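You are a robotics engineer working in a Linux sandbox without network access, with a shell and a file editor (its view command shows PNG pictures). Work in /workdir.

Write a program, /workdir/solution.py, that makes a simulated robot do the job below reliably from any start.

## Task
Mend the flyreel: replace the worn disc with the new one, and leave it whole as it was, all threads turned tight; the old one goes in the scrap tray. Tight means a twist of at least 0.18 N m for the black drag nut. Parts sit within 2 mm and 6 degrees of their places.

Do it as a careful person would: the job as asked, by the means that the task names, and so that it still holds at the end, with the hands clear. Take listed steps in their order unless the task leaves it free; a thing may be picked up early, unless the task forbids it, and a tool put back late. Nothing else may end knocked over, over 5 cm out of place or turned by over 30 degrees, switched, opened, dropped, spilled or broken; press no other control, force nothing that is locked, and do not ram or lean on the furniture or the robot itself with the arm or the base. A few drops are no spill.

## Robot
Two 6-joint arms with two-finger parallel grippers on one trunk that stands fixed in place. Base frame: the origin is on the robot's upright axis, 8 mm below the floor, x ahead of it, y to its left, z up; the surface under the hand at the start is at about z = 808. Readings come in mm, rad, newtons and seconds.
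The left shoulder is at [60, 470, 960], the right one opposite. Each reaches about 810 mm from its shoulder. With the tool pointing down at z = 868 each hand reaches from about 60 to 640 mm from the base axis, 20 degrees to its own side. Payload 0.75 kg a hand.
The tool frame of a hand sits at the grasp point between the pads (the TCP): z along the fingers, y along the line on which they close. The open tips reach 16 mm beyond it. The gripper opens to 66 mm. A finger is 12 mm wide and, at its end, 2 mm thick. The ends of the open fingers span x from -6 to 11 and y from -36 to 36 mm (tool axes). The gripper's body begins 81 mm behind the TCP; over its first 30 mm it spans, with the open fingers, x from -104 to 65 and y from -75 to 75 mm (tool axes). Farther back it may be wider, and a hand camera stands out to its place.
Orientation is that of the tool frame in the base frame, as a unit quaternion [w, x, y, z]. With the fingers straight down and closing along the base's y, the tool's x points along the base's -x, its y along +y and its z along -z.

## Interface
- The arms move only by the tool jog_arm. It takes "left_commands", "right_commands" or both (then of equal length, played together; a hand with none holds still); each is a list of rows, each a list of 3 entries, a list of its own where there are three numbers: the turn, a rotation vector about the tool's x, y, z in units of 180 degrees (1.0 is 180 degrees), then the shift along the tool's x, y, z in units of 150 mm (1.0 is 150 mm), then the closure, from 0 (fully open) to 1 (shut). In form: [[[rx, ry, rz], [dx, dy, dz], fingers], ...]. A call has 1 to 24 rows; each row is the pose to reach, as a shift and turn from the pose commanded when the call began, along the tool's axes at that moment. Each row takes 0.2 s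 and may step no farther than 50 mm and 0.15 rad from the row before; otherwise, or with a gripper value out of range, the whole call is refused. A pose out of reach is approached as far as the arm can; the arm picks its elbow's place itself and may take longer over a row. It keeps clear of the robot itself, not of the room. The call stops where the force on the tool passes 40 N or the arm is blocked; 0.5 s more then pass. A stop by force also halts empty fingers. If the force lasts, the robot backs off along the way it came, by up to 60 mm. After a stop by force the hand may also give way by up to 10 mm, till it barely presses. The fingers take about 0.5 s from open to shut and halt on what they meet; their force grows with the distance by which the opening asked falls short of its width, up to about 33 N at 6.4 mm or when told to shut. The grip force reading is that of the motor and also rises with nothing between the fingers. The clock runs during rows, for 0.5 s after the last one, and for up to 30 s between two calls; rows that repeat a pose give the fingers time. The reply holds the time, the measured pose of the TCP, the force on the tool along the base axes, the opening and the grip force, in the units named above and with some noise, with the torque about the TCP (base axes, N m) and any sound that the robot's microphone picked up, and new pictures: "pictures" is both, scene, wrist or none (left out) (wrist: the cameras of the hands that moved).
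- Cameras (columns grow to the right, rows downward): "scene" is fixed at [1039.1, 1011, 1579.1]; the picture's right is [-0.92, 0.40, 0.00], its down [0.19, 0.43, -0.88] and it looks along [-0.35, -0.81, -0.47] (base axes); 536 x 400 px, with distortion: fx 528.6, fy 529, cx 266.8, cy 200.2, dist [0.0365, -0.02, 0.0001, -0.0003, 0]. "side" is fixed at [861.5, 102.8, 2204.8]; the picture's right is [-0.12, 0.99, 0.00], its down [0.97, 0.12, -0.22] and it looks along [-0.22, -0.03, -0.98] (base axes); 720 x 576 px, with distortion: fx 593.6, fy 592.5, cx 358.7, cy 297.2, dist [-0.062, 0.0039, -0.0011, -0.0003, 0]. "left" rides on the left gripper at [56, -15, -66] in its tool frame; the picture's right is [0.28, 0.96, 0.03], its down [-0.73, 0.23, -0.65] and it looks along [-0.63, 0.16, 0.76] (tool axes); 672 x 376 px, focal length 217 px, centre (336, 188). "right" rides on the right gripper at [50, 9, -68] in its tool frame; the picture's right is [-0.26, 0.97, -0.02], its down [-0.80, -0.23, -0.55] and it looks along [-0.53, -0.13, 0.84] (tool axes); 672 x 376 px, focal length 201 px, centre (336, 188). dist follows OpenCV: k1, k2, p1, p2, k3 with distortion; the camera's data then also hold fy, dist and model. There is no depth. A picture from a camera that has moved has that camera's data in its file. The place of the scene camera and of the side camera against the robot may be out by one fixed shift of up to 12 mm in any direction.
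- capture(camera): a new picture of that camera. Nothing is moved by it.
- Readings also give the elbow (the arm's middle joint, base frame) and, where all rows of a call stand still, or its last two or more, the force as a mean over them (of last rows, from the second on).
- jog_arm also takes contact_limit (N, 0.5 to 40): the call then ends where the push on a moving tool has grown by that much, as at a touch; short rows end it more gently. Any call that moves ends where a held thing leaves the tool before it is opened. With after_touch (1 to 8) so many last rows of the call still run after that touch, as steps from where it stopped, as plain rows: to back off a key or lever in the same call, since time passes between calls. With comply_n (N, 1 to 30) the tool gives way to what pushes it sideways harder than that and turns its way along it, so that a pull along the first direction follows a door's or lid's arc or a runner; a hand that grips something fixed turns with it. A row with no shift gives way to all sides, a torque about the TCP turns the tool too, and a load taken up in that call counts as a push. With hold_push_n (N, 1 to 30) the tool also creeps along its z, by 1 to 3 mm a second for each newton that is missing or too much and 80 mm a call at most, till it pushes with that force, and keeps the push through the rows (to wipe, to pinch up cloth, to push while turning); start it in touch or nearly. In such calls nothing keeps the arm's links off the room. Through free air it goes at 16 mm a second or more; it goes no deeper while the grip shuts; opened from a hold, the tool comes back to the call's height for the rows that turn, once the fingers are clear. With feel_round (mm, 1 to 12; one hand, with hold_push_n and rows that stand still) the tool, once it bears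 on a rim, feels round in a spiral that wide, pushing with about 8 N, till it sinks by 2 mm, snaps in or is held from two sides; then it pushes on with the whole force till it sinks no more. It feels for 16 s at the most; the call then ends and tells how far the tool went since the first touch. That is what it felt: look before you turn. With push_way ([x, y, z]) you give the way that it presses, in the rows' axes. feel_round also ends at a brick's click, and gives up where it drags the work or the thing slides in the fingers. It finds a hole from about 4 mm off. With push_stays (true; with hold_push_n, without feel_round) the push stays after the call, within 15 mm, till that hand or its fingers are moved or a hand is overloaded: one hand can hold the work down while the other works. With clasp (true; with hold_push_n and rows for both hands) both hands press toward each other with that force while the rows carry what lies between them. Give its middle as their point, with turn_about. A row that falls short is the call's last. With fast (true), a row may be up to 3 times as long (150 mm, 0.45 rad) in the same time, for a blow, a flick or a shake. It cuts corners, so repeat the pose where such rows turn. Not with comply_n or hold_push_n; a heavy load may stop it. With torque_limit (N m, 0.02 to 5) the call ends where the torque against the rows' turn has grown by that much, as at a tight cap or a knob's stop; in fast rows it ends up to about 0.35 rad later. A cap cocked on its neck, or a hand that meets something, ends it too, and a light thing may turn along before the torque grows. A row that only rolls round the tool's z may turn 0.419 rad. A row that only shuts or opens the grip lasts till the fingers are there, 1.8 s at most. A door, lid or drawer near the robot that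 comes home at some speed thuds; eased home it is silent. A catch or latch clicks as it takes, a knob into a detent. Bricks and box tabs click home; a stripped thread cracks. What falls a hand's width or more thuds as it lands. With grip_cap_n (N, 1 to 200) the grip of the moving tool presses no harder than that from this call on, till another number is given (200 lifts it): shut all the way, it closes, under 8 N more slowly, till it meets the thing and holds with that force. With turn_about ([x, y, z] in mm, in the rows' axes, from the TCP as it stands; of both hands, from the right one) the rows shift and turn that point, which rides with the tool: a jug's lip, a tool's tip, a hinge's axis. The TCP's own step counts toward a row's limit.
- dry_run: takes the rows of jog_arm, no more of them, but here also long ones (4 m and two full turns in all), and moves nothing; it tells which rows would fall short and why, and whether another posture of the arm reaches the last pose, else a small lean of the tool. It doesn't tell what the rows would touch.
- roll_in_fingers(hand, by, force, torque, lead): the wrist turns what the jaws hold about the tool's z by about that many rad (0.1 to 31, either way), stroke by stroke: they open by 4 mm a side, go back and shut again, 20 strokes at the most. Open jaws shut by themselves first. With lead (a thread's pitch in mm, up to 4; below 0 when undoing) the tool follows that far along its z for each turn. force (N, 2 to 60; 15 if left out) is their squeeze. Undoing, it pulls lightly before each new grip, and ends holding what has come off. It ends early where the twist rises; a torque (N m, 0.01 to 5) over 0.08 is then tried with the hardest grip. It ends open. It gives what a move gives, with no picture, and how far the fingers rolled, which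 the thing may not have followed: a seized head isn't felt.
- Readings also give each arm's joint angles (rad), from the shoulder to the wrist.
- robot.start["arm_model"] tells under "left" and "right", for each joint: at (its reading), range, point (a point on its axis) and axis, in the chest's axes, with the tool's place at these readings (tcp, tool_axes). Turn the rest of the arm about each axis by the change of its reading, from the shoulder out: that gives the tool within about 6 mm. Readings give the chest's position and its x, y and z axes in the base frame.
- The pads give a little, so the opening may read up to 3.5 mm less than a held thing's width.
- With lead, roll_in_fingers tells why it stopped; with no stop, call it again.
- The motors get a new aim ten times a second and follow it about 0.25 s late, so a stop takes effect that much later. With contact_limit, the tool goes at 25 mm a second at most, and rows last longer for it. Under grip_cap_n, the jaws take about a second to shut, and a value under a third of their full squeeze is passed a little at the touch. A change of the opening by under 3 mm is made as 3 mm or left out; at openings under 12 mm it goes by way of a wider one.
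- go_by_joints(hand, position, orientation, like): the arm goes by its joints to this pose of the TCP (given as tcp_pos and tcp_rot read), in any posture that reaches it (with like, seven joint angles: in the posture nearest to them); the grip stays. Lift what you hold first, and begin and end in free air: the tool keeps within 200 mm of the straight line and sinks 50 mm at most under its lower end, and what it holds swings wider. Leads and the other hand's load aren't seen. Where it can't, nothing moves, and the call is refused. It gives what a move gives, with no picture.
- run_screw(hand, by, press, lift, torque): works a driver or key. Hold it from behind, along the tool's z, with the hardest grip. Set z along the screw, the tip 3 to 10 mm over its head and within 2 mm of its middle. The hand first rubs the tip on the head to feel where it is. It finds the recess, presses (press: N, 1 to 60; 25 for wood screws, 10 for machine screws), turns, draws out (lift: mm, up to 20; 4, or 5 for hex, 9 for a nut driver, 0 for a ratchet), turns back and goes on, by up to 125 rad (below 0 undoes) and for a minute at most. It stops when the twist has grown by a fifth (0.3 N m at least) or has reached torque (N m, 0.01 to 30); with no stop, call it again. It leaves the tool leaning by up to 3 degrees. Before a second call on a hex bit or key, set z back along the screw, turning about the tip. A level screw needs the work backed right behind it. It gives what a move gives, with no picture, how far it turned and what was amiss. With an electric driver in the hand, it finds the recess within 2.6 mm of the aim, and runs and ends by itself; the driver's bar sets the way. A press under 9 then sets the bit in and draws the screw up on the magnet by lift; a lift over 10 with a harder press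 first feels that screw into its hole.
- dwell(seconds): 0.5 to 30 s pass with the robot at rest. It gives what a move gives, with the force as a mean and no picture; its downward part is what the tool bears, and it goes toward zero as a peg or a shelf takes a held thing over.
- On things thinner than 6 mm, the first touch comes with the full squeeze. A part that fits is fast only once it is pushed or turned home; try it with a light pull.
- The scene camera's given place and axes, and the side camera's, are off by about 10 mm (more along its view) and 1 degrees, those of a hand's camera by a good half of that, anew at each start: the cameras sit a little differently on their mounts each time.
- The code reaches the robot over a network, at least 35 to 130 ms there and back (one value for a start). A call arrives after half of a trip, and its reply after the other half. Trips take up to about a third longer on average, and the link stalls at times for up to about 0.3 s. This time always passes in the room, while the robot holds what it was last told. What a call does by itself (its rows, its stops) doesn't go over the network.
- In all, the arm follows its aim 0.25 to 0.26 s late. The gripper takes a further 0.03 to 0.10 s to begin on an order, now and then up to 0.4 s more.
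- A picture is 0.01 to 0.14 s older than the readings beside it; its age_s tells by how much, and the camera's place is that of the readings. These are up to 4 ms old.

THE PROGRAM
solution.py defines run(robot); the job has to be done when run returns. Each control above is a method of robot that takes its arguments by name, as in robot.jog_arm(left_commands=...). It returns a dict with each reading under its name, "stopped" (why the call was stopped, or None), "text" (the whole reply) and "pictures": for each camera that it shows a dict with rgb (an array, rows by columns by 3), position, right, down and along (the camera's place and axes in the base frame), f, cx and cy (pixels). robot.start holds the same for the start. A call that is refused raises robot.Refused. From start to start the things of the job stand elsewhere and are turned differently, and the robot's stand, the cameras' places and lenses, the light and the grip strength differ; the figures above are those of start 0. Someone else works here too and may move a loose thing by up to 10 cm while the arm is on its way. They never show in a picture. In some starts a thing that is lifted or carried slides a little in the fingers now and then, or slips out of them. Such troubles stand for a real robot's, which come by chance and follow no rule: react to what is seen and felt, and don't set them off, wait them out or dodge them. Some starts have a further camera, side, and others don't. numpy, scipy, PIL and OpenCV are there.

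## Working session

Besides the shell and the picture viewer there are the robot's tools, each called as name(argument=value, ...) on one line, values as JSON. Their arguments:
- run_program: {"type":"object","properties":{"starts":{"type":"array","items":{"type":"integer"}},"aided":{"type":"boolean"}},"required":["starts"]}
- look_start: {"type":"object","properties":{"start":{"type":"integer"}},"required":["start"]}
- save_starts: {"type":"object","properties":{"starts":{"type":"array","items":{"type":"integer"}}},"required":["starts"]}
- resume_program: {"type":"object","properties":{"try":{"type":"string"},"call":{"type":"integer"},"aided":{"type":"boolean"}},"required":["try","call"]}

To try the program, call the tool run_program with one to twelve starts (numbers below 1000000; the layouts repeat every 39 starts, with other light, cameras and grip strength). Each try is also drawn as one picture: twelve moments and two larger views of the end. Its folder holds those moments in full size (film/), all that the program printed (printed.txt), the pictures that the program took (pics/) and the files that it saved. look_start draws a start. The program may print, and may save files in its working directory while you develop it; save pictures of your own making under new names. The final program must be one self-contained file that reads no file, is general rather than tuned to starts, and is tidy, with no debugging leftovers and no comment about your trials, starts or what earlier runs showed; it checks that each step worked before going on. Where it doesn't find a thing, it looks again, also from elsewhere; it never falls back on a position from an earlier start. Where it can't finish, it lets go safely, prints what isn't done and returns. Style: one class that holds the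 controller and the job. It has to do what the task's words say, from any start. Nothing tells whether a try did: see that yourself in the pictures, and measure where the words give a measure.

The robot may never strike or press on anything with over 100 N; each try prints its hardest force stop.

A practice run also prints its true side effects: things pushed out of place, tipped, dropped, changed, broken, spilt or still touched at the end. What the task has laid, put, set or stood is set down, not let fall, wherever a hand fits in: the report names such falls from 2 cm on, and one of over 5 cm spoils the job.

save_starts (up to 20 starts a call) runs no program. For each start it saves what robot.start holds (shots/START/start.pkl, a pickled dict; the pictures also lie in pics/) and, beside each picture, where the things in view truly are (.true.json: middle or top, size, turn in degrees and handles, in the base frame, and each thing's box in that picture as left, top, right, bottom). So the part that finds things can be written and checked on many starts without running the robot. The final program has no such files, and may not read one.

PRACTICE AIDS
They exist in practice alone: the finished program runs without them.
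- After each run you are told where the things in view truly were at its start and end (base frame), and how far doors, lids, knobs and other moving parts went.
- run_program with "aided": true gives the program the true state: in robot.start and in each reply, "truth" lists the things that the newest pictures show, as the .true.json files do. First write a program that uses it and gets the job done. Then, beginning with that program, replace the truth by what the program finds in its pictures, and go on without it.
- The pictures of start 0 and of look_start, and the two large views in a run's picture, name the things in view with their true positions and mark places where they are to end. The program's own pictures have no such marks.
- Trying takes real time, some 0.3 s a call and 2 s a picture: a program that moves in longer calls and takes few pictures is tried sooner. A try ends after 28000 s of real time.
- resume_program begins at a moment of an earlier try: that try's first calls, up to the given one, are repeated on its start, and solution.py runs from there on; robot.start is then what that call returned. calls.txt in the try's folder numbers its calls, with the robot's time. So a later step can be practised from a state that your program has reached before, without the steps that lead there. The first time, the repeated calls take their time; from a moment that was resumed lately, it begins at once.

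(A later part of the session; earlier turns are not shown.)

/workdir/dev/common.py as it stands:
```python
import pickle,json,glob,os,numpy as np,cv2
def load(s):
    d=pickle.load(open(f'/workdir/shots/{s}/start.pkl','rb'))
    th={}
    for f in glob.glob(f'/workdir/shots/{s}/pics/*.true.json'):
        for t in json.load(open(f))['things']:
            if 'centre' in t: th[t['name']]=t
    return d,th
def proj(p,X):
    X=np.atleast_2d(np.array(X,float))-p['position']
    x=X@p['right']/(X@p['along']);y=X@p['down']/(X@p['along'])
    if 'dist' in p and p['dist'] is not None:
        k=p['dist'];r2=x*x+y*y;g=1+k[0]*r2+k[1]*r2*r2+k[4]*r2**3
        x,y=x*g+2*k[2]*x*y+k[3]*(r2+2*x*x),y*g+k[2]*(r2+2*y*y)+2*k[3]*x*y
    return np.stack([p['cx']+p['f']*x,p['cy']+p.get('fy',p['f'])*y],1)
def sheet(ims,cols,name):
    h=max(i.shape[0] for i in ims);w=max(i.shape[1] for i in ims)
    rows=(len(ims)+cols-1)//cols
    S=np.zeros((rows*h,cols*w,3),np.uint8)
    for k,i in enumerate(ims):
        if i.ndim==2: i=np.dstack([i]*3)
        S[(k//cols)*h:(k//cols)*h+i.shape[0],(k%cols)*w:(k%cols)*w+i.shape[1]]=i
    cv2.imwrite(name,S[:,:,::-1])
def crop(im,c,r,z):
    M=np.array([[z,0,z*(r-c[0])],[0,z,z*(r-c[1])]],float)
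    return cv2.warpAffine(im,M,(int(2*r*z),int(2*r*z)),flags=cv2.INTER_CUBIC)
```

View /workdir/v/a.png

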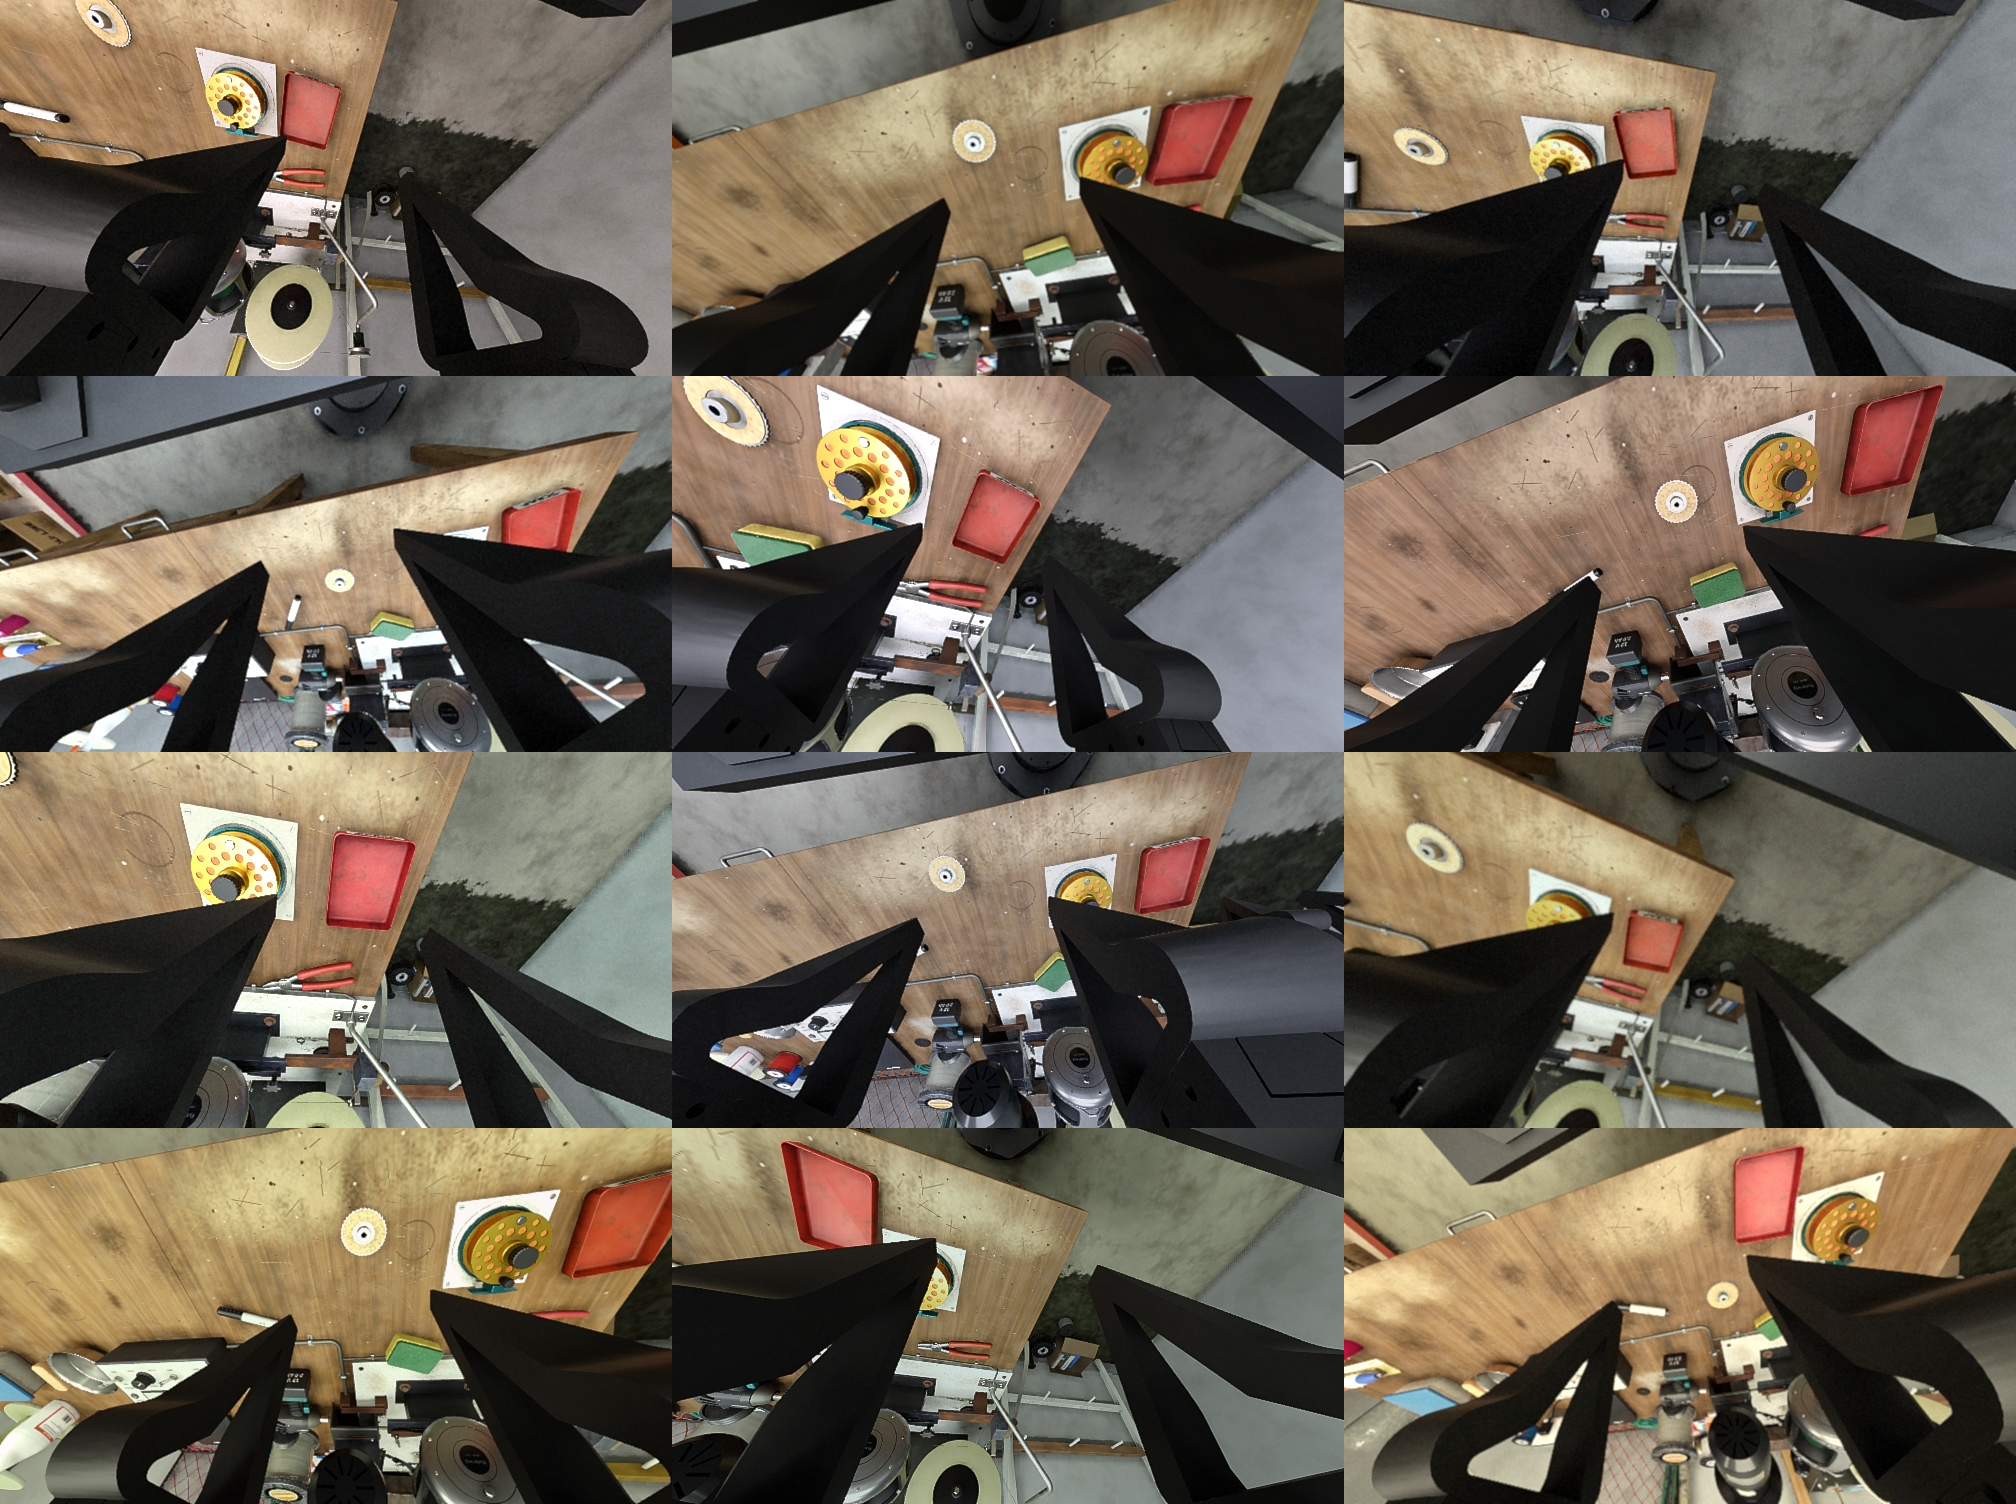

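```bash
cd /workdir; cat > solution.py <<'E'
import numpy as np, pickle, os, sys
from scipy.spatial.transform import Rotation as Ro
DOWN=np.diag([-1.,1,-1])
class J:
    def __init__(s,robot):
        s.r=robot; s.last=robot.start; s.log=[('start',{},robot.start)]
    def call(s,name,**k):
        o=getattr(s.r,name)(**k); s.log.append((name,k,o))
        if 'left_tcp_pos' in o: s.last=o
        return o
    def pose(s,h):
        q=s.last[h+'_tcp_rot']; return np.array(s.last[h+'_tcp_pos']),Ro.from_quat(list(q[1:])+[q[0]]).as_matrix()
    def go(s,h,p,R,g=0,**k):
        p0,R0=s.pose(h)
        d=R0.T@(np.array(p)-p0); w=Ro.from_matrix(R0.T@R).as_rotvec()
        n=int(max(1,np.ceil(np.linalg.norm(d)/30),np.ceil(np.linalg.norm(w)/0.12)))
        rows=[[list(w*(i+1)/n/np.pi),list(d*(i+1)/n/150),g] for i in range(n)]
        o=s.call('jog_arm',**{h+'_commands':rows},**k)
        p1,R1=s.pose(h)
        print('go',np.round(p,1),'err',np.round(p1-p,1),np.round(np.degrees(Ro.from_matrix(R1@R.T).as_rotvec()),2),o['stopped'],o[h+'_ft_force'],o['time'])
        return o
def run(robot):
    j=J(robot)
    print(os.getcwd(),os.path.exists('/workdir/dev/common.py'),[a for a in dir(robot) if not a.startswith('_')])
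    T={t['name']:t for t in robot.start['truth']}
    c=np.array(T['black drag nut']['centre'])
    try:
        j.go('left',[300,300,1050],DOWN)
        for dz in [120,70,35]:
            for i in range(3):
                o=j.go('right',c+[0,0,dz],DOWN,pictures='wrist' if i==2 else 'none')
        print(o['text']); print(o.keys()); print(o['truth'])
        o=j.call('dwell',seconds=1); print(o['text'])
        o=j.call('capture',camera='right'); print(o['text'],o.keys())
        o=j.call('capture',camera='scene')
        o=j.call('capture',camera='side')
        for d in [[1,0,0],[1,0,0],[1,0,0],[-1,0,0],[-1,0,0],[-1,0,0],[-1,0,0],[-1,0,0],[-1,0,0],[0,1,0],[0,1,0],[0,1,0],[0,-1,0],[0,-1,0],[0,-1,0],[0,-1,0],[0,-1,0],[0,-1,0],[0,0,1],[0,0,1],[0,0,1],[0,0,1],[0,0,1],[0,0,-1],[0,0,-1],[0,0,-1],[0,0,-1],[0,0,-1]]:
            p,R=j.pose('right')
            j.go('right',p+2*np.array(d),R)
            print('   ',d,j.pose('right')[0]-p)
        c=np.array(T['new disc']['centre'])
        j.go('right',c+[0,0,100],DOWN,pictures='wrist')
        j.go('right',c+[0,0,45],DOWN,pictures='wrist')
    finally:
        pickle.dump(j.log,open('log.pkl','wb'))
E
```

```text
(no output)
```

run_program(starts=[0], aided=true)

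```text
start 0: the program ran to its end; ended at 37 s after 44 calls; force stops 0; side effects: none; picture: runs/003_start0/film.png
truly, at the start (base frame, mm): new disc middle [408.0, -153.0, 817.0], turned -52.0 degrees; gold fly spool middle [427.0, 38.0, 846.0], turned -2.0 degrees; black drag nut middle [427.0, 38.0, 872.0], turned -47.0 degrees; scrap tray top [395.0, 160.0, 812.0], turned -93.0 degrees; scrap tray middle [395.0, 160.0, 820.0], turned -93.0 degrees; fly reel frame middle [434.0, 38.0, 843.0], turned 178.0 degrees; pliers middle [576.0, 136.0, 816.0], turned -95.0 degrees; sponge middle [611.0, -90.0, 825.0]; reel clicker button middle [693.0, -19.0, 1028.0], slid to -0.0 (shut 0.0, open 12.0); marker pen middle [552.0, -389.0, 818.0], turned -88.0 degrees; driver battery middle [679.0, -337.0, 839.0], turned -97.0 degrees
truly, at the end (base frame, mm): new disc middle [408.0, -153.0, 817.0], turned -52.0 degrees; gold fly spool middle [427.0, 38.0, 846.0], turned -2.0 degrees; black drag nut middle [427.0, 38.0, 872.0], turned -47.0 degrees; scrap tray top [395.0, 160.0, 812.0], turned -93.0 degrees; fly reel frame middle [434.0, 38.0, 843.0], turned 178.0 degrees; sponge middle [611.0, -90.0, 825.0]; marker pen middle [552.0, -389.0, 818.0], turned -88.0 degrees; scrap tray middle [395.0, 160.0, 820.0], turned -93.0 degrees; driver battery middle [679.0, -337.0, 839.0], turned -97.0 degrees; pliers middle [576.0, 136.0, 816.0], turned -95.0 degrees; reel clicker button middle [693.0, -19.0, 1028.0], slid to -0.0 (shut 0.0, open 12.0); wing reel clamp middle [779.0, -107.0, 908.0], turned to 0.0 degrees (shut 0.0, open 90.0); power switch middle [590.0, -508.0, 899.0], turned to -0.0 degrees (shut 0.0, open 48.0); driver trigger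 middle [779.0, -333.0, 839.0], slid to -0.0 (shut 0.0, open 7.0); reel spool middle [790.0, -23.0, 985.0], turned to 0.0 degrees (shut 0.0, open 360.0); big game fishing reel middle [807.0, -23.0, 985.0], turned -92.0 degrees
truly, parts that move: reel clicker button slides from 0 (shut) to 12 (open) mm: -0 at the start, -0 to -0 on the way, -0 at the end; reel spool turns from 0 (shut) to 360 (open) degrees: 0 at the start, 0 to 0 on the way, 0 at the end; wing reel clamp turns from 0 (shut) to 90 (open) degrees: 0 at the start, 0 to 0 on the way, 0 at the end; star reel clamp turns from 0 (shut) to 90 (open) degrees: 0 at the start, 0 to 0 on the way, 0 at the end; power switch turns from 0 (shut) to 48 (open) degrees: -0 at the start, -0 to -0 on the way, -0 at the end; drive motor slides from 0 (shut) to 30 (open) mm: 0 at the start, 0 to 0 on the way, 0 at the end; driver trigger slides from 0 (shut) to 7 (open) mm: -0 at the start, -0 to -0 on the way, -0 at the end
 19.1
    [-1, 0, 0] [-1.9 -0.4  0.7]
go [386.4 -17.4 969.8] err [ 0.  -0.5  8.7] [ 0.92 -0.57 -0.  ] None [-6.1, -7.8, -4.5] 19.8
    [0, 1, 0] [0.  1.5 8.7]
go [386.4 -15.9 978.5] err [-2.   0.1  1.3] [ 0.   -0.11  0.11] None [-7.1, -9.8, -4.5] 20.6
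    [0, 1, 0] [-2.   2.1  1.3]
go [384.4 -13.8 979.8] err [ 0.4 -0.5  5.1] [ 0.46 -0.34  0.  ] None [-10.8, -14.0, -3.5] 21.4
    [0, 1, 0] [0.4 1.5 5.1]
go [384.8 -16.3 984.9] err [ -0.6   1.  -13.4] [-1.03  0.8  -0.11] None [12.3, 15.8, 3.0] 22.2
    [0, -1, 0] [ -0.6  -1.  -13.4]
go [384.2 -17.3 971.5] err [-0.7  0.9 -3.3] [-0.23  0.23  0.11] None [13.8, 19.2, 3.6] 23.0
    [0, -1, 0] [-0.7 -1.1 -3.3]
go [383.5 -18.4 968.2] err [-0.1  0.5  1. ] [ 0.11 -0.11  0.  ] None [14.1, 19.9, 3.3] 23.8
    [0, -1, 0] [-0.1 -1.5  1. ]
go [383.4 -19.9 969.2] err [0.4 0.4 0.8] [0. 0. 0.] None [15.4, 19.9, 3.1] 24.6
    [0, -1, 0] [ 0.4 -1.6  0.8]
go [383.8 -21.5 970. ] err [-0.5  0.6  0.1] [-0.11 -0.    0.  ] None [15.3, 20.0, 4.5] 25.4
    [0, -1, 0] [-0.5 -1.4  0.1]
go [383.3 -22.9 970.1] err [-0.1 -0.4 -0.7] [ 0.11  0.   -0.  ] None [13.2, 20.4, 4.0] 26.2
    [0, -1, 0] [-0.1 -2.4 -0.7]
go [383.2 -23.3 971.4] err [ 0.3 -1.4 -1.9] [-0.23  0.11  0.  ] None [2.0, 2.2, -3.8] 27.0
    [0, 0, 1] [ 0.3 -1.4  0.1]
go [383.5 -24.7 971.5] err [-0.3 -0.5 -1.2] [-0.11  0.11 -0.  ] None [2.8, 4.6, -4.1] 27.8
    [0, 0, 1] [-0.3 -0.5  0.8]
go [383.2 -25.2 972.3] err [-0.2  0.  -0.6] [0. 0. 0.] None [3.0, 3.7, -3.9] 28.6
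    [0, 0, 1] [-0.2  0.   1.4]
go [383.  -25.2 973.7] err [0.7 0.7 7.6] [ 0.69 -0.57  0.  ] None [-4.4, -5.1, -4.4] 29.4
    [0, 0, 1] [0.7 0.7 9.6]
go [383.7 -24.5 983.3] err [-0.3  0.  -0.7] [0. 0. 0.] None [2.7, 4.0, -1.6] 30.2
    [0, 0, 1] [-0.3  0.   1.3]
go [383.4 -24.5 980.6] err [ 0.1 -0.3  0. ] [-0.11  0.11 -0.  ] None [11.4, 16.4, 4.5] 31.0
    [0, 0, -1] [ 0.1 -0.3 -2. ]
go [383.5 -24.8 978.6] err [-0.1  0.  -3. ] [-0.34  0.23  0.  ] None [14.7, 20.0, 4.6] 31.8
    [0, 0, -1] [-0.1  0.  -5. ]
go [383.4 -24.8 973.6] err [ 0.  -0.1  1.9] [0. 0. 0.] None [7.2, 9.3, 0.4] 32.6
    [0, 0, -1] [ 0.  -0.1 -0.1]
go [383.4 -24.9 973.5] err [ 0.3  0.6 -2.5] [0. 0. 0.] None [14.4, 20.8, 3.2] 33.4
    [0, 0, -1] [ 0.3  0.6 -4.5]
go [383.7 -24.3 969. ] err [-0.3 -0.2  1.1] [0. 0. 0.] None [14.8, 20.8, 3.2] 34.2
    [0, 0, -1] [-0.3 -0.2 -0.9]
go [ 408. -153.  917.] err [0.2 0.1 0.2] [0.46 0.   0.11] None [10.7, 9.9, -1.0] 35.8
go [ 408. -153.  862.] err [ 1.6  1.5 14.7] [ 1.15 -1.03  0.  ] None [0.6, -0.5, 3.0] 36.8
```

```bash
cd /workdir; ls -R runs/003_start0 | head -60; cut -c1-600 runs/003_start0/printed.txt | head -90; head -20 runs/003_start0/calls.txt | cut -c1-300
```

```text
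runs/003_start0:
calls.txt
film
film.png
log.pkl
pics
printed.txt
solution.py

runs/003_start0/film:
00_0s.png
01_5s.png
02_5s.png
03_12s.png
04_12s.png
05_17s.png
06_17s.png
07_23s.png
08_29s.png
09_34s.png
10_34s.png
11_37s.png

runs/003_start0/pics:
000_left.json
000_left.png
000_right.json
000_right.png
000_scene.json
000_scene.png
000_side.json
000_side.png
004_right.json
004_right.png
008_right.json
008_right.png
011_right.json
011_right.png
014_right.json
014_right.png
015_scene.json
015_scene.png
016_side.json
016_side.png
049_right.json
049_right.png
050_right.json
050_right.png
/workdir/runs/003_start0 True ['Refused', 'start']
go [ 300  300 1050] err [ 1.3  0.  -0.9] [-0.46 -0.23 -0.23] None [6.8, -5.9, 2.9] 1.8
go [427.  38. 992.] err [-37.9 -64.4  14.7] [-0.34  0.11  0.  ] None [-2.3, -3.2, 1.2] 3.6
go [427.  38. 992.] err [-37.4 -63.4  13.5] [-0.11  0.    0.  ] None [-1.6, -1.1, 1.6] 4.4
go [427.  38. 992.] err [-37.6 -63.2  13.4] [-0.11  0.11  0.  ] None [-2.0, -2.1, 1.5] 5.2
go [427.  38. 942.] err [-37.5 -63.1  62.2] [-0.11  0.23  0.  ] None [-1.4, -2.2, 1.5] 6.0
go [427.  38. 942.] err [-36.9 -62.5  59.5] [-0.34  0.34 -0.11] None [-1.3, -2.3, 1.3] 6.8
go [427.  38. 942.] err [-36.6 -61.8  57. ] [-0.34  0.34 -0.11] None [-1.9, -2.8, 2.4] 7.6
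go [427.  38. 907.] err [-35.5 -60.2  87.6] [-0.34  0.34 -0.11] None [-1.6, -1.1, 2.6] 8.4
go [427.  38. 907.] err [-34.4 -58.8  83.3] [-0.34  0.34 -0.11] None [-0.9, -2.1, 2.9] 9.2
go [427.  38. 907.] err [-33.5 -57.7  80.6] [-0.34  0.34 -0.11] None [-1.4, -1.6, 1.8] 10.0
time: 10.0
left_tcp_pos: [300.6, 300.7, 1048.9]
left_tcp_rot: [0.001, 0.002, 1.0, -0.004]
left_ft_force: [7.4, -6.1, 2.6]
left_ft_torque: [-0.04, -0.22, -0.02]
left_width: 66.0
left_grasp_force: 0.0
left_joint angles: [0.611, -0.216, 0.0, 1.845, 0.005, 1.51, 0.606]
left_elbow: [54.9, 473.9, 1265.9]
right_tcp_pos: [393.5, -19.7, 987.6]
right_tcp_rot: [-0.003, 0.001, 1.0, -0.003]
right_ft_force: [-1.4, -1.6, 1.8]
right_ft_torque: [-0.24, 0.11, -0.02]
right_width: 66.0
right_grasp_force: 0.0
right_joint angles: [0.934, 0.983, 0.0, 0.211, 0.002, 1.955, 0.935]
right_elbow: [228.0, -243.2, 1077.1]
right hand out of reach, approached as far as the arm can: row 1 (row 1: the arm is stretched; short by 23.0 mm and 0.0 rad)
right joints allow a turn about the tool's z of: [2.094, -3.84]
chest position: [-0.1, 0.1, 959.7]
chest axes: [[1.0, 0.0, 0.0], [0.0, 1.0, 0.0], [0.0, 0.0, 1.0]]
dict_keys(['stopped', 'text', 'time', 'left_tcp_pos', 'left_tcp_rot', 'left_ft_force', 'left_ft_torque', 'left_width', 'left_grasp_force', 'left_joint angles', 'left_elbow', 'right_tcp_pos', 'right_tcp_rot', 'right_ft_force', 'right_ft_torque', 'right_width', 'right_grasp_force', 'right_joint angles', 'right_elbow', 'right hand out of reach, approached as far as the arm can', "right joints allow a turn about the tool's z of", 'chest position', 'chest axes', 'truth', 'pictures'])
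[{'name': 'new disc', 'centre': [408.0, -153.0, 817.0], 'size': [64.0, 64.0, 16.0], 'yaw': -52.0, 'tilt': 0, 'foot_top_z': [808.0, 825.0]}, {'name': 'gold fly spool', 'centre': [427.0, 38.0, 846.0], 'size': [91.0, 91.0, 46.0], 'yaw': -2.0, 'tilt': 0, 'foot_top_z': [823.0, 869.0]}, {'name': 'black drag nut', 'centre': [427.0, 38.0, 872.0], 'size': [27.0, 27.0, 18.0], 'yaw': -47.0, 'tilt': 0, 'foot_top_z': [863.0, 881.0]}, {'name': 'scrap tray', 'top': [395.0, 160.0, 812.0], 'size': [90.0, 113.0], 'yaw': -93.0}, {'name': 'fly reel frame', 'centre': [434.0, 38.0, 843.0], 'size': [113.0, 98.0, 57.
time: 11.6
left_tcp_pos: [300.6, 300.7, 1048.9]
left_tcp_rot: [0.001, 0.002, 1.0, -0.004]
left_ft_force: [7.4, -5.5, 2.7]
left_mean force: [7.25, -5.59, 2.46]
left_ft_torque: [0.0, -0.25, 0.03]
left_width: 66.0
left_grasp_force: 0.1
left_joint angles: [0.611, -0.216, 0.0, 1.845, 0.005, 1.51, 0.606]
left_elbow: [54.9, 473.9, 1265.9]
right_tcp_pos: [393.5, -19.7, 987.6]
right_tcp_rot: [-0.003, 0.001, 1.0, -0.003]
right_ft_force: [-1.3, -2.1, 2.0]
right_mean force: [-1.42, -2.41, 2.53]
right_ft_torque: [-0.24, 0.12, -0.04]
right_width: 66.0
right_grasp_force: 0.0
right_joint angles: [0.934, 0.983, 0.0, 0.211, 0.002, 1.955, 0.935]
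right_elbow: [228.0, -243.2, 1077.1]
chest position: [-0.1, 0.1, 959.7]
chest axes: [[1.0, 0.0, 0.0], [0.0, 1.0, 0.0], [0.0, 0.0, 1.0]]
taken dict_keys(['stopped', 'text', 'taken', 'truth', 'pictures'])
go [395.5 -19.7 987.6] err [-2.   0.2 -1. ] [ 0.11 -0.11 -0.  ] None [-1.8, -2.9, 2.1] 12.7
    [1, 0, 0] [ 0.   0.2 -1. ]
go [395.5 -19.5 986.6] err [-1.6  0.1 -0.6] [-0.11  0.11  0.  ] None [-1.8, -1.6, 2.4] 13.5
    [1, 0, 0] [ 0.4  0.1 -0.6]
go [395.9 -19.4 986. ] err [-1.7  0.2  0. ] [ 0.11 -0.11 -0.  ] None [-1.2, -1.9, 2.9] 14.3
    [1, 0, 0] [0.3 0.2 0. ]
go [392.2 -19.2 986. ] err [2.  0.1 0. ] [0. 0. 0.] None [-1.0, -1.5, 2.5] 15.1
    [-1, 0, 0] [0.  0.1 0. ]
go [392.2 -19.1 986. ] err [  1.9   0.  -16.3] [-1.03  0.69  0.  ] None [10.2, 13.2, -0.1] 15.9
    [-1, 0, 0] [ -0.1   0.  -16.3]
go [392.1 -19.1 969.7] err [-0.1  0.8  0.9] [ 0.11 -0.   -0.  ] None [11.4, 16.7, 2.2] 16.7
    [-1, 0, 0] [-2.1  0.8  0.9]
go [390.  -18.3 970.6] err [ 0.3 -1.6 -0.5] [-0.   -0.11  0.  ] None [14.1, 19.1, 3.9] 17.4
    [-1, 0, 0] [-1.7 -1.6 -0.5]
go [388.3 -19.9 970.1] err [ 0.   0.9 -1. ] [0.   0.   0.11] None [14.7, 20.1, 3.0] 18.2
    [-1, 0, 0] [-2.   0.9 -1. ]
go [386.3 -19.  969.1] err [ 0.1 -0.4  0.7] [-0.12  0.11 -0.11] None [15.7, 20.4, 4.5] 19.1
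    [-1, 0, 0] [-1.9 -0.4  0.7]
go [386.4 -17.4 969.8] err [ 0.  -0.5  8.7] [ 0.92 -0.57 -0.  ] None [-6.1, -7.8, -4.5] 19.8
    [0, 1, 0] [0.  1.5 8.7]
go [386.4 -15.9 978.5] err [-2.   0.1  1.3] [ 0.   -0.11  0.11] None [-7.1, -9.8, -4.5] 20.6
    [0, 1, 0] [-2.   2.1  1.3]
go [384.4 -13.8 979.8] err [ 0.4 -0.5  5.1] [ 0.46 -0.34  0.  ] None [-10.8, -14.0, -3.5] 21.4
    [0, 1, 0] [0.4 1.5 5.1]
go [384.8 -16.3 984.9] err [ -0.6   1.  -13.4] [-1.03  0.8  -0.11] None [12.3, 15.8, 3.0] 22.2
    [0, -1, 0] [ -0.6  -1.  -13.4]
go [384.2 -17.3 971.5] err [-0.7  0.9 -3.3] [-0.23  0.23  0.11] None [13.8, 19.2, 3.6] 23.0
    [0, -1, 0] [-0.7 -1.1 -3.3]
go [383.5 -18.4 968.2] err [-0.1  0.5  1. ] [ 0.11 -0.11  0.  ] None [14.1, 19.9, 3.3] 23.8
    [0, -1, 0] [-0.1 -1.5  1. ]
go [383.4 -19.9 969.2] err [0.4 0.4 0.8] [0. 0. 0.] None [15.4, 19.9, 3.1] 24.6
    [0, -1, 0] [ 0.4 -1.6  0.8]
go [383.8 -21.5 970. ] err [-0.5  0.6  0.1] [-0.11 -0.    0.  ] None [15.3, 20.0, 4.5] 25.4
    [0, -1, 0] [-0.5 -1.4  0.1]
1 1.8 s jog_arm
2 3.6 s jog_arm
3 4.4 s jog_arm
4 5.2 s jog_arm
5 6.0 s jog_arm
6 6.8 s jog_arm
7 7.6 s jog_arm
8 8.4 s jog_arm
9 9.2 s jog_arm
10 10.0 s jog_arm
11 11.6 s dwell
12 11.7 s capture
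13 11.8 s capture
14 11.9 s capture
15 12.7 s jog_arm
16 13.5 s jog_arm
17 14.3 s jog_arm
18 15.1 s jog_arm
19 15.9 s jog_arm
20 16.7 s jog_arm
```

View /workdir/runs/003_start0/film.png

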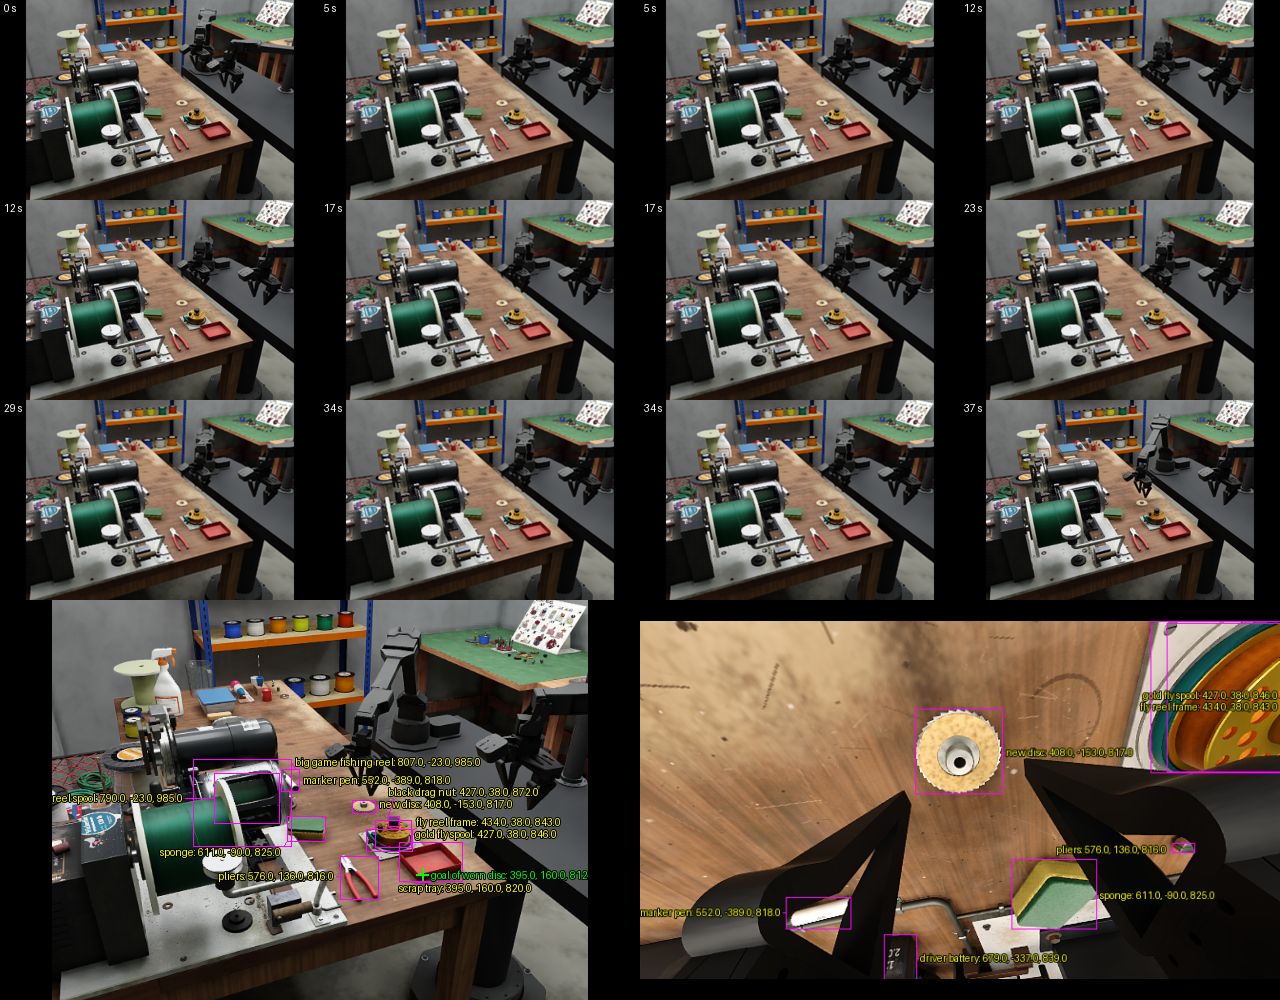

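```bash
cd /workdir; cat > dev/kin.py <<'E'
import numpy as np, pickle
from scipy.spatial.transform import Rotation as Ro
DOWN=np.diag([-1.,1,-1])
IDX=[0,1,3,4,5,6]
def rot(v): return Ro.from_rotvec(v).as_matrix()
def rv(R): return Ro.from_matrix(R).as_rotvec()
def quat(q): return Ro.from_quat(list(q[1:])+[q[0]]).as_matrix()
class Kin:
    def __init__(s,start,h):
        m=start['arm_model'][h]; c=np.array(start['chest position'])
        s.at=np.array(m['at'])[IDX]; s.pt=np.array(m['point'])[IDX]+c; a=np.array(m['axis'])[IDX]; s.ax=a/np.linalg.norm(a,axis=1)[:,None]
        s.tcp=np.array(m['tcp'])+c; s.R=Ro.from_matrix(np.array(m['tool_axes']).T).as_matrix()
    def fk(s,q,jac=False):
        R=np.eye(3);t=np.zeros(3);A=[];P=[]
        for i in range(6):
            A.append(R@s.ax[i]);P.append(R@s.pt[i]+t)
            Q=rot(s.ax[i]*(q[i]-s.at[i])); t=t+R@(s.pt[i]-Q@s.pt[i]); R=R@Q
        p=R@s.tcp+t
        if jac:
            A=np.array(A);return p,R@s.R,np.vstack([np.cross(A,p-np.array(P)).T,A.T])
        return p,R@s.R
    def ik(s,p,R,q):
        q=np.array(q,float)
        for i in range(50):
            p1,R1,J=s.fk(q,True); e=np.r_[p-p1,200*rv(R@R1.T)];J[3:]*=200
            if np.linalg.norm(e)<1e-3:break
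            d=np.linalg.solve(J.T@J+np.eye(6)*1,J.T@e); q+=d*min(1,0.3/np.abs(d).max()); q[2]=max(q[2],0.06)
        return q
class Log:
    def __init__(s,robot):
        s.r=robot; s.last=robot.start; s.log=[('start',{},robot.start)]
        s.cmd={h:s.pose(h) for h in ['left','right']}
    def call(s,name,**k):
        o=getattr(s.r,name)(**k); s.log.append((name,k,o))
        if 'left_tcp_pos' in o: s.last=o
        return o
    def pose(s,h): return np.array(s.last[h+'_tcp_pos']),quat(s.last[h+'_tcp_rot'])
    def q(s,h): return np.array(s.last[h+'_joint angles'])[IDX]
    def go(s,h,p,R,g=0,n=1,**k):
        p0,R0=s.cmd[h];p=np.array(p,float)
        d=R0.T@(p-p0); w=rv(R0.T@R)
        n=int(max(n,np.ceil(np.linalg.norm(d)/30),np.ceil(np.linalg.norm(w)/0.13)))
        rows=[[list(w*(i+1)/n/np.pi),list(d*(i+1)/n/150),g] for i in range(n)]
        o=s.call('jog_arm',**{h+'_commands':rows},**k)
        s.cmd[h]=(p,R); o['cmd']=(h,p,R)
        ex=[l for l in o['text'].split('\n') if not l.startswith(('left_','right_','chest','time','left joints','right joints'))]
        if ex or o['stopped']: print(len(s.log)-1,o['stopped'],ex)
        return o
    def save(s): pickle.dump(s.log,open('log.pkl','wb'))
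def lean(h,p,a,turn=0):
    sh=np.array([60,470 if h=='left' else -470]);d=np.array(p[:2])-sh;az=np.arctan2(d[1],d[0])
    return rot([0,0,az])@rot([0,-np.radians(a),0])@rot([0,0,np.radians(turn)])@DOWN
E
cat > solution.py <<'E'
import sys; sys.path.insert(0,'/workdir/dev')
from kin import *
def run(robot):
    j=Log(robot)
    T={t['name']:t for t in robot.start['truth']}
    c=np.array(T['black drag nut']['centre'])
    h='left' if c[1]>0 else 'right'; o='right' if h=='left' else 'left'
    K=Kin(robot.start,h)
    try:
        j.go(o,[280,300*(1 if o=='left' else -1),1050],DOWN)
        p=c+[0,0,70]
        j.go(h,p,lean(h,p,25),pictures='wrist')
        q0=K.ik(*j.cmd[h],j.q(h))
        for i in range(6):
            st=0.006 if i<3 else 0.012
            for k in [1,2,3,4,5,6,7,6,5,4,3,2,1,0,-1,-2,-3,-4,-5,-4,-3,-2,-1,0]:
                q=q0.copy();q[i]+=k*st
                j.go(h,*K.fk(q))
        for a,t,dz in [(15,0,60),(10,0,45),(0,0,45),(0,60,45),(0,-60,45),(0,-120,45),(15,-160,55),(30,-160,60)]:
            p=c+[0,0,dz]
            j.go(h,p,lean(h,p,a,t),pictures='wrist')
    finally:
        j.save()
E
cat > dev/a.py <<'E'
from common import *
for s in range(39):
    d,th=load(s)
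    D=lambda n:[int(np.hypot(th[n]['centre'][0]-60,th[n]['centre'][1]-y)) for y in (470,-470)]
    print(s,'reel',D('gold fly spool'),'disc',D('new disc'),'tray',D('scrap tray'),'nut-spool top',th['black drag nut']['foot_top_z'][1]-th['gold fly spool']['foot_top_z'][1],th['black drag nut']['foot_top_z'][1],(th['black drag nut']['yaw']-th['fly reel frame']['yaw'])%360)
E
python3 dev/a.py
```

```text
0 reel [566, 626] disc [713, 470] tray [456, 713] nut-spool top 12.0 881.0 135.0
1 reel [527, 656] disc [652, 463] tray [442, 763] nut-spool top 10.0 872.0 0.0
2 reel [562, 698] disc [751, 547] tray [442, 792] nut-spool top 12.0 870.0 150.0
3 reel [638, 523] disc [769, 414] tray [522, 661] nut-spool top 13.0 869.0 264.0
4 reel [582, 564] disc [736, 491] tray [443, 672] nut-spool top 13.0 880.0 83.0
5 reel [620, 545] disc [813, 328] tray [489, 665] nut-spool top 12.0 866.0 248.0
6 reel [658, 506] disc [790, 414] tray [564, 649] nut-spool top 12.0 869.0 119.0
7 reel [560, 594] disc [657, 405] tray [458, 744] nut-spool top 11.0 868.0 255.0
8 reel [706, 521] disc [845, 367] tray [592, 639] nut-spool top 11.0 866.0 0.0
9 reel [535, 598] disc [706, 496] tray [417, 749] nut-spool top 12.0 868.0 354.0
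10 reel [552, 631] disc [789, 502] tray [478, 781] nut-spool top 12.0 882.0 359.0
11 reel [613, 583] disc [732, 442] tray [461, 670] nut-spool top 11.0 870.0 147.0
12 reel [634, 569] disc [770, 423] tray [522, 672] nut-spool top 10.0 872.0 146.0
13 reel [690, 556] disc [813, 522] tray [599, 701] nut-spool top 11.0 873.0 223.0
14 reel [605, 587] disc [731, 425] tray [485, 678] nut-spool top 11.0 880.0 159.0
15 reel [608, 545] disc [742, 452] tray [503, 645] nut-spool top 12.0 876.0 177.0
16 reel [489, 677] disc [604, 541] tray [401, 823] nut-spool top 10.0 862.0 0.0
17 reel [674, 533] disc [895, 482] tray [729, 397] nut-spool top 12.0 875.0 311.0
18 reel [570, 594] disc [737, 497] tray [440, 674] nut-spool top 13.0 876.0 33.0
19 reel [553, 619] disc [682, 444] tray [427, 717] nut-spool top 10.0 866.0 0.0
20 reel [670, 502] disc [780, 346] tray [570, 660] nut-spool top 10.0 878.0 0.0
21 reel [639, 529] disc [791, 476] tray [495, 656] nut-spool top 11.0 880.0 0.0
22 reel [496, 656] disc [646, 561] tray [362, 743] nut-spool top 11.0 871.0 0.0
23 reel [587, 574] disc [735, 372] tray [461, 684] nut-spool top 12.0 873.0 47.0
24 reel [588, 606] disc [750, 475] tray [471, 704] nut-spool top 11.0 874.0 57.0
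25 reel [529, 605] disc [666, 512] tray [348, 722] nut-spool top 12.0 869.0 213.0
26 reel [556, 586] disc [696, 486] tray [467, 742] nut-spool top 11.0 868.0 238.0
27 reel [573, 661] disc [696, 564] tray [517, 807] nut-spool top 13.0 883.0 30.0
28 reel [711, 497] disc [831, 318] tray [567, 552] nut-spool top 10.0 870.0 0.0
29 reel [525, 650] disc [694, 541] tray [445, 794] nut-spool top 13.0 886.0 292.0
30 reel [597, 579] disc [739, 440] tray [489, 692] nut-spool top 11.0 877.0 228.0
31 reel [574, 603] disc [734, 497] tray [450, 689] nut-spool top 12.0 871.0 103.0
32 reel [633, 542] disc [775, 440] tray [505, 624] nut-spool top 11.0 868.0 280.0
33 reel [579, 592] disc [755, 499] tray [452, 669] nut-spool top 10.0 876.0 0.0
34 reel [615, 574] disc [776, 485] tray [502, 700] nut-spool top 11.0 879.0 351.0
35 reel [624, 574] disc [781, 486] tray [469, 641] nut-spool top 12.0 869.0 20.0
36 reel [554, 718] disc [755, 589] tray [510, 860] nut-spool top 10.0 875.0 147.0
37 reel [575, 574] disc [712, 412] tray [486, 706] nut-spool top 11.0 880.0 0.0
38 reel [598, 582] disc [719, 395] tray [444, 699] nut-spool top 12.0 883.0 235.0
```

run_program(starts=[0], aided=true)

```text
start 0: the program ran to its end; ended at 135 s after 154 calls; force stops 0; side effects: none; picture: runs/004_start0/film.png
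truly, at the start (base frame, mm): new disc middle [408.0, -153.0, 817.0], turned -52.0 degrees; gold fly spool middle [427.0, 38.0, 846.0], turned -2.0 degrees; black drag nut middle [427.0, 38.0, 872.0], turned -47.0 degrees; scrap tray top [395.0, 160.0, 812.0], turned -93.0 degrees; scrap tray middle [395.0, 160.0, 820.0], turned -93.0 degrees; fly reel frame middle [434.0, 38.0, 843.0], turned 178.0 degrees; pliers middle [576.0, 136.0, 816.0], turned -95.0 degrees; sponge middle [611.0, -90.0, 825.0]; reel clicker button middle [693.0, -19.0, 1028.0], slid to -0.0 (shut 0.0, open 12.0); marker pen middle [552.0, -389.0, 818.0], turned -88.0 degrees; driver battery middle [679.0, -337.0, 839.0], turned -97.0 degrees
truly, at the end (base frame, mm): new disc middle [408.0, -153.0, 817.0], turned -52.0 degrees; gold fly spool middle [427.0, 38.0, 846.0], turned -2.0 degrees; black drag nut middle [427.0, 38.0, 872.0], turned -47.0 degrees; scrap tray top [395.0, 160.0, 812.0], turned -93.0 degrees; fly reel frame middle [434.0, 38.0, 843.0], turned 178.0 degrees; scrap tray middle [395.0, 160.0, 820.0], turned -93.0 degrees; pliers middle [576.0, 136.0, 816.0], turned -95.0 degrees; sponge middle [611.0, -90.0, 825.0]; reel clicker button middle [693.0, -19.0, 1028.0], slid to -0.0 (shut 0.0, open 12.0); star reel clamp middle [785.0, 68.0, 916.0], turned to 0.0 degrees (shut 0.0, open 90.0); marker pen middle [552.0, -389.0, 818.0], turned -88.0 degrees; reel spool middle [790.0, -23.0, 985.0], turned to 0.0 degrees (shut 0.0, open 360.0); big game fishing reel middle [807.0, -23.0, 985.0], turned -92.0 degrees; wing reel clamp middle [779.0, -107.0, 908.0], turned to 0.0 degrees (shut 0.0, open 90.0); power switch middle [590.0, -508.0, 899.0], turned to -0.0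 degrees (shut 0.0, open 48.0); brass hose clip middle [832.0, 127.0, 825.0], turned -55.0 degrees
truly, parts that move: reel clicker button slides from 0 (shut) to 12 (open) mm: -0 at the start, -0 to -0 on the way, -0 at the end; power switch turns from 0 (shut) to 48 (open) degrees: -0 at the start, -0 to -0 on the way, -0 at the end; take-up switch turns from 0 (shut) to 48 (open) degrees: -0 at the start, -0 to -0 on the way, -0 at the end; star reel clamp turns from 0 (shut) to 90 (open) degrees: 0 at the start, 0 to 0 on the way, 0 at the end; reel spool turns from 0 (shut) to 360 (open) degrees: 0 at the start, 0 to 0 on the way, 0 at the end; wing reel clamp turns from 0 (shut) to 90 (open) degrees: 0 at the start, 0 to 0 on the way, 0 at the end
```

```bash
cd /workdir; cat runs/004_start0/printed.txt | cut -c1-300; cat > dev/a.py <<'E'
from common import *
from kin import *
np.set_printoptions(suppress=True,linewidth=200,precision=1)
L=pickle.load(open('/workdir/runs/004_start0/log.pkl','rb'))
K=Kin(L[0][2],'left');ims=[]
rec=[]
for n,(name,k,o) in enumerate(L):
    if 'cmd' not in o or o['cmd'][0]!='left': continue
    q=np.array(o['left_joint angles'])[IDX];qc=K.ik(*o['cmd'][1:],q)
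    p,R,J=K.fk(q,True);J[:3]/=1000
    tau=J.T@np.r_[o['left_ft_force'],o['left_ft_torque']]
    rec.append((qc,q,tau))
    if o.get('pictures'):
        ims.append(o['pictures']['left']['rgb'])
        print(n,(qc-q)*1000,p-o['left_tcp_pos'],np.round(tau,2),np.array(o['left_tcp_pos'])-o['cmd'][1],q)
for i in range(6):
    r=rec[24*i:24*i+25]
    print('joint',i)
    print(' cmd',np.array([int(round((a[0][i]-r[0][0][i])*1000)) for a in r]))
    print(' got',np.array([int(round((a[1][i]-r[0][0][i])*1000)) for a in r]))
    print(' tau',np.array([int(round(a[2][i]*100)) for a in r]))
sheet(ims,3,'/workdir/v/a.png')
E
python3 dev/a.py
```

```text
2 [  2.7   5.   -4.8   5.1 -10.1  -0.8] [-0.2  0.4 -0.5] [ 0.4  0.5  3.2 -0.   2.3 -0.1] [0.  3.4 0.7] [ 0.9  0.5  1.3 -0.   0.9  0. ]
147 [  0.7   8.2 -12.7   2.1   8.1   1.2] [ 0.4  0.3 -0.4] [-0.5  1.9  4.5 -0.1  2.9  0. ] [-0.6  1.2  1. ] [ 0.9  0.6  1.1 -0.   1.1 -0. ]
148 [-0.3  4.5 -7.2  2.1  0.5  1.2] [-0.3  0.1  0.1] [-0.1  1.8  4.5  0.   3.2  0. ] [-0.4  1.1  0.1] [ 0.9  0.7  1.  -0.   1.3 -0. ]
149 [-0.3  0.3  0.4  0.1 -1.3 -0.8] [ 0.2  0.3 -0.7] [-0.3  2.8  5.1 -0.1  4.2 -0. ] [-0.4 -0.3  1. ] [0.9 0.9 0.7 0.  1.6 0. ]
150 [-0.4 -7.9 14.7 -1.3 -5.9  8.3] [-0.1  0.1 -0.1] [-0.1  2.5  4.1 -0.   3.3  0. ] [ 0.6 -1.4  0. ] [0.9 0.9 0.7 0.  1.6 1. ]
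151 [  0.8 -14.1  24.1  -0.6  -9.   -0.9] [ 0.3  0.5 -0.2] [ 0.2 -0.1  0.3  0.1  0.4 -0. ] [ 1.4 -1.9 -0.6] [ 0.9  0.9  0.7  0.   1.6 -1. ]
152 [  0.8 -14.7  25.3  -0.6 -12.3  -6.1] [ 0.3  0.5 -0.2] [ 0.  -0.7  0.  -0.   0.5  0. ] [ 1.1 -1.6 -0.6] [ 0.9  0.9  0.7  0.   1.6 -2.1]
153 [ -2.3 -28.   11.5   4.8  -3.4  -6.2] [ 0.5  0.7 -0.8] [ 0.4 -0.6 -4.5  0.  -3.5 -0. ] [ -0.1  -1.8 -11.3] [ 0.9  0.6  1.1 -0.   1.1 -2.8]
154 [ -2.3 -23.9  15.4  -0.3 -14.2   0.9] [ 0.1 -0.   0.5] [ 1.   0.7 -3.3  0.2 -2.3 -0. ] [-0.5 -1.6 -9.6] [ 0.9  0.5  1.4  0.   0.7 -2.8]
joint 0
 cmd [  0   6  12  18  24  30  36  42  36  30  24  18  12   6   0  -6 -12 -18 -24 -30 -24 -18 -12  -6   0]
 got [ -3  -1   7  14  20  28  32  39  39  32  23  21  14   7   0  -3 -12 -19 -24 -27 -27 -22 -15 -10  -5]
 tau [ 39  13  -4 -58 -12  -2 -22 -34  30  12  45 -60  -5  27  -2 -12  39 -59  35  12  44  19  44 -29 -25]
joint 1
 cmd [  0   6  12  18  24  30  36  42  36  30  24  18  12   6   0  -6 -12 -18 -24 -30 -24 -18 -12  -6   0]
 got [-1 -1  7 14 18 25 32 34 34 34 34 34 34 30 25 18  9  4  2 -5 -5 -5 -5 -5 -5]
 tau [ 116  -92  -65  -63 -104  -75 -170 -202   35   15   93   82  268   68  111  142  135  -23  288  152  136  185  -98   44  -64]
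joint 2
 cmd [  0   6  12  18  24  30  36  42  36  30  24  18  12   6   0  -6 -12 -18 -24 -30 -24 -18 -12  -6   0]
 got [ -2   0   0   3  14  19  28  31  31  26  24  19  15   8   7 -11 -11 -13 -21 -27 -27 -27 -23 -18 -11]
 tau [  41   64 -240   68 -272 -266 -245 -239  316  442  342   13  336  154  422  260  200  297  348  174  135 -191 -191 -276 -190]
joint 3
 cmd [  0  12  24  36  48  60  72  84  72  60  48  36  24  12   0 -12 -24 -36 -48 -60 -48 -36 -24 -12   0]
 got [ -3   7  17  35  45  56  70  77  70  63  52  40  28  19   5 -10 -16 -31 -42 -52 -47 -37 -31 -21   2]
 tau [  1  -2 -12  10 -14 -29   4 -10  -1  -2  -1  22  19  -1  21   0  12  15  -4  -2  -3  -1  -1 -35  -9]
joint 4
 cmd [  0  12  24  36  48  60  72  84  72  60  48  36  24  12   0 -12 -24 -36 -48 -60 -48 -36 -24 -12   0]
 got [  4  11  22  45  46  62  72  85  79  64  58  45  29  15  -1  -8 -25 -25 -38 -50 -50 -43 -29 -13  -4]
 tau [  80   38    0  124 -124  -16   52  152   69   35  141   11  -49  -58    8   20  -52  111  144  194   65  -58   33   42   68]
joint 5
 cmd [  0  12  24  36  48  60  72  84  72  60  48  36  24  12   0 -12 -24 -36 -48 -60 -48 -36 -24 -12   0]
 got [  4  11  17  31  36  53  69  74  74  66  45  38  27  17  -4 -13 -20 -34 -51 -62 -51 -43 -30 -13  -6]
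 tau [ -5  -3  -8   0 -12   0  -1  -8  -4   6  -5   1  -8   4   6   1   3  11  -8  -4   5  -4  -8   2  -1]
```

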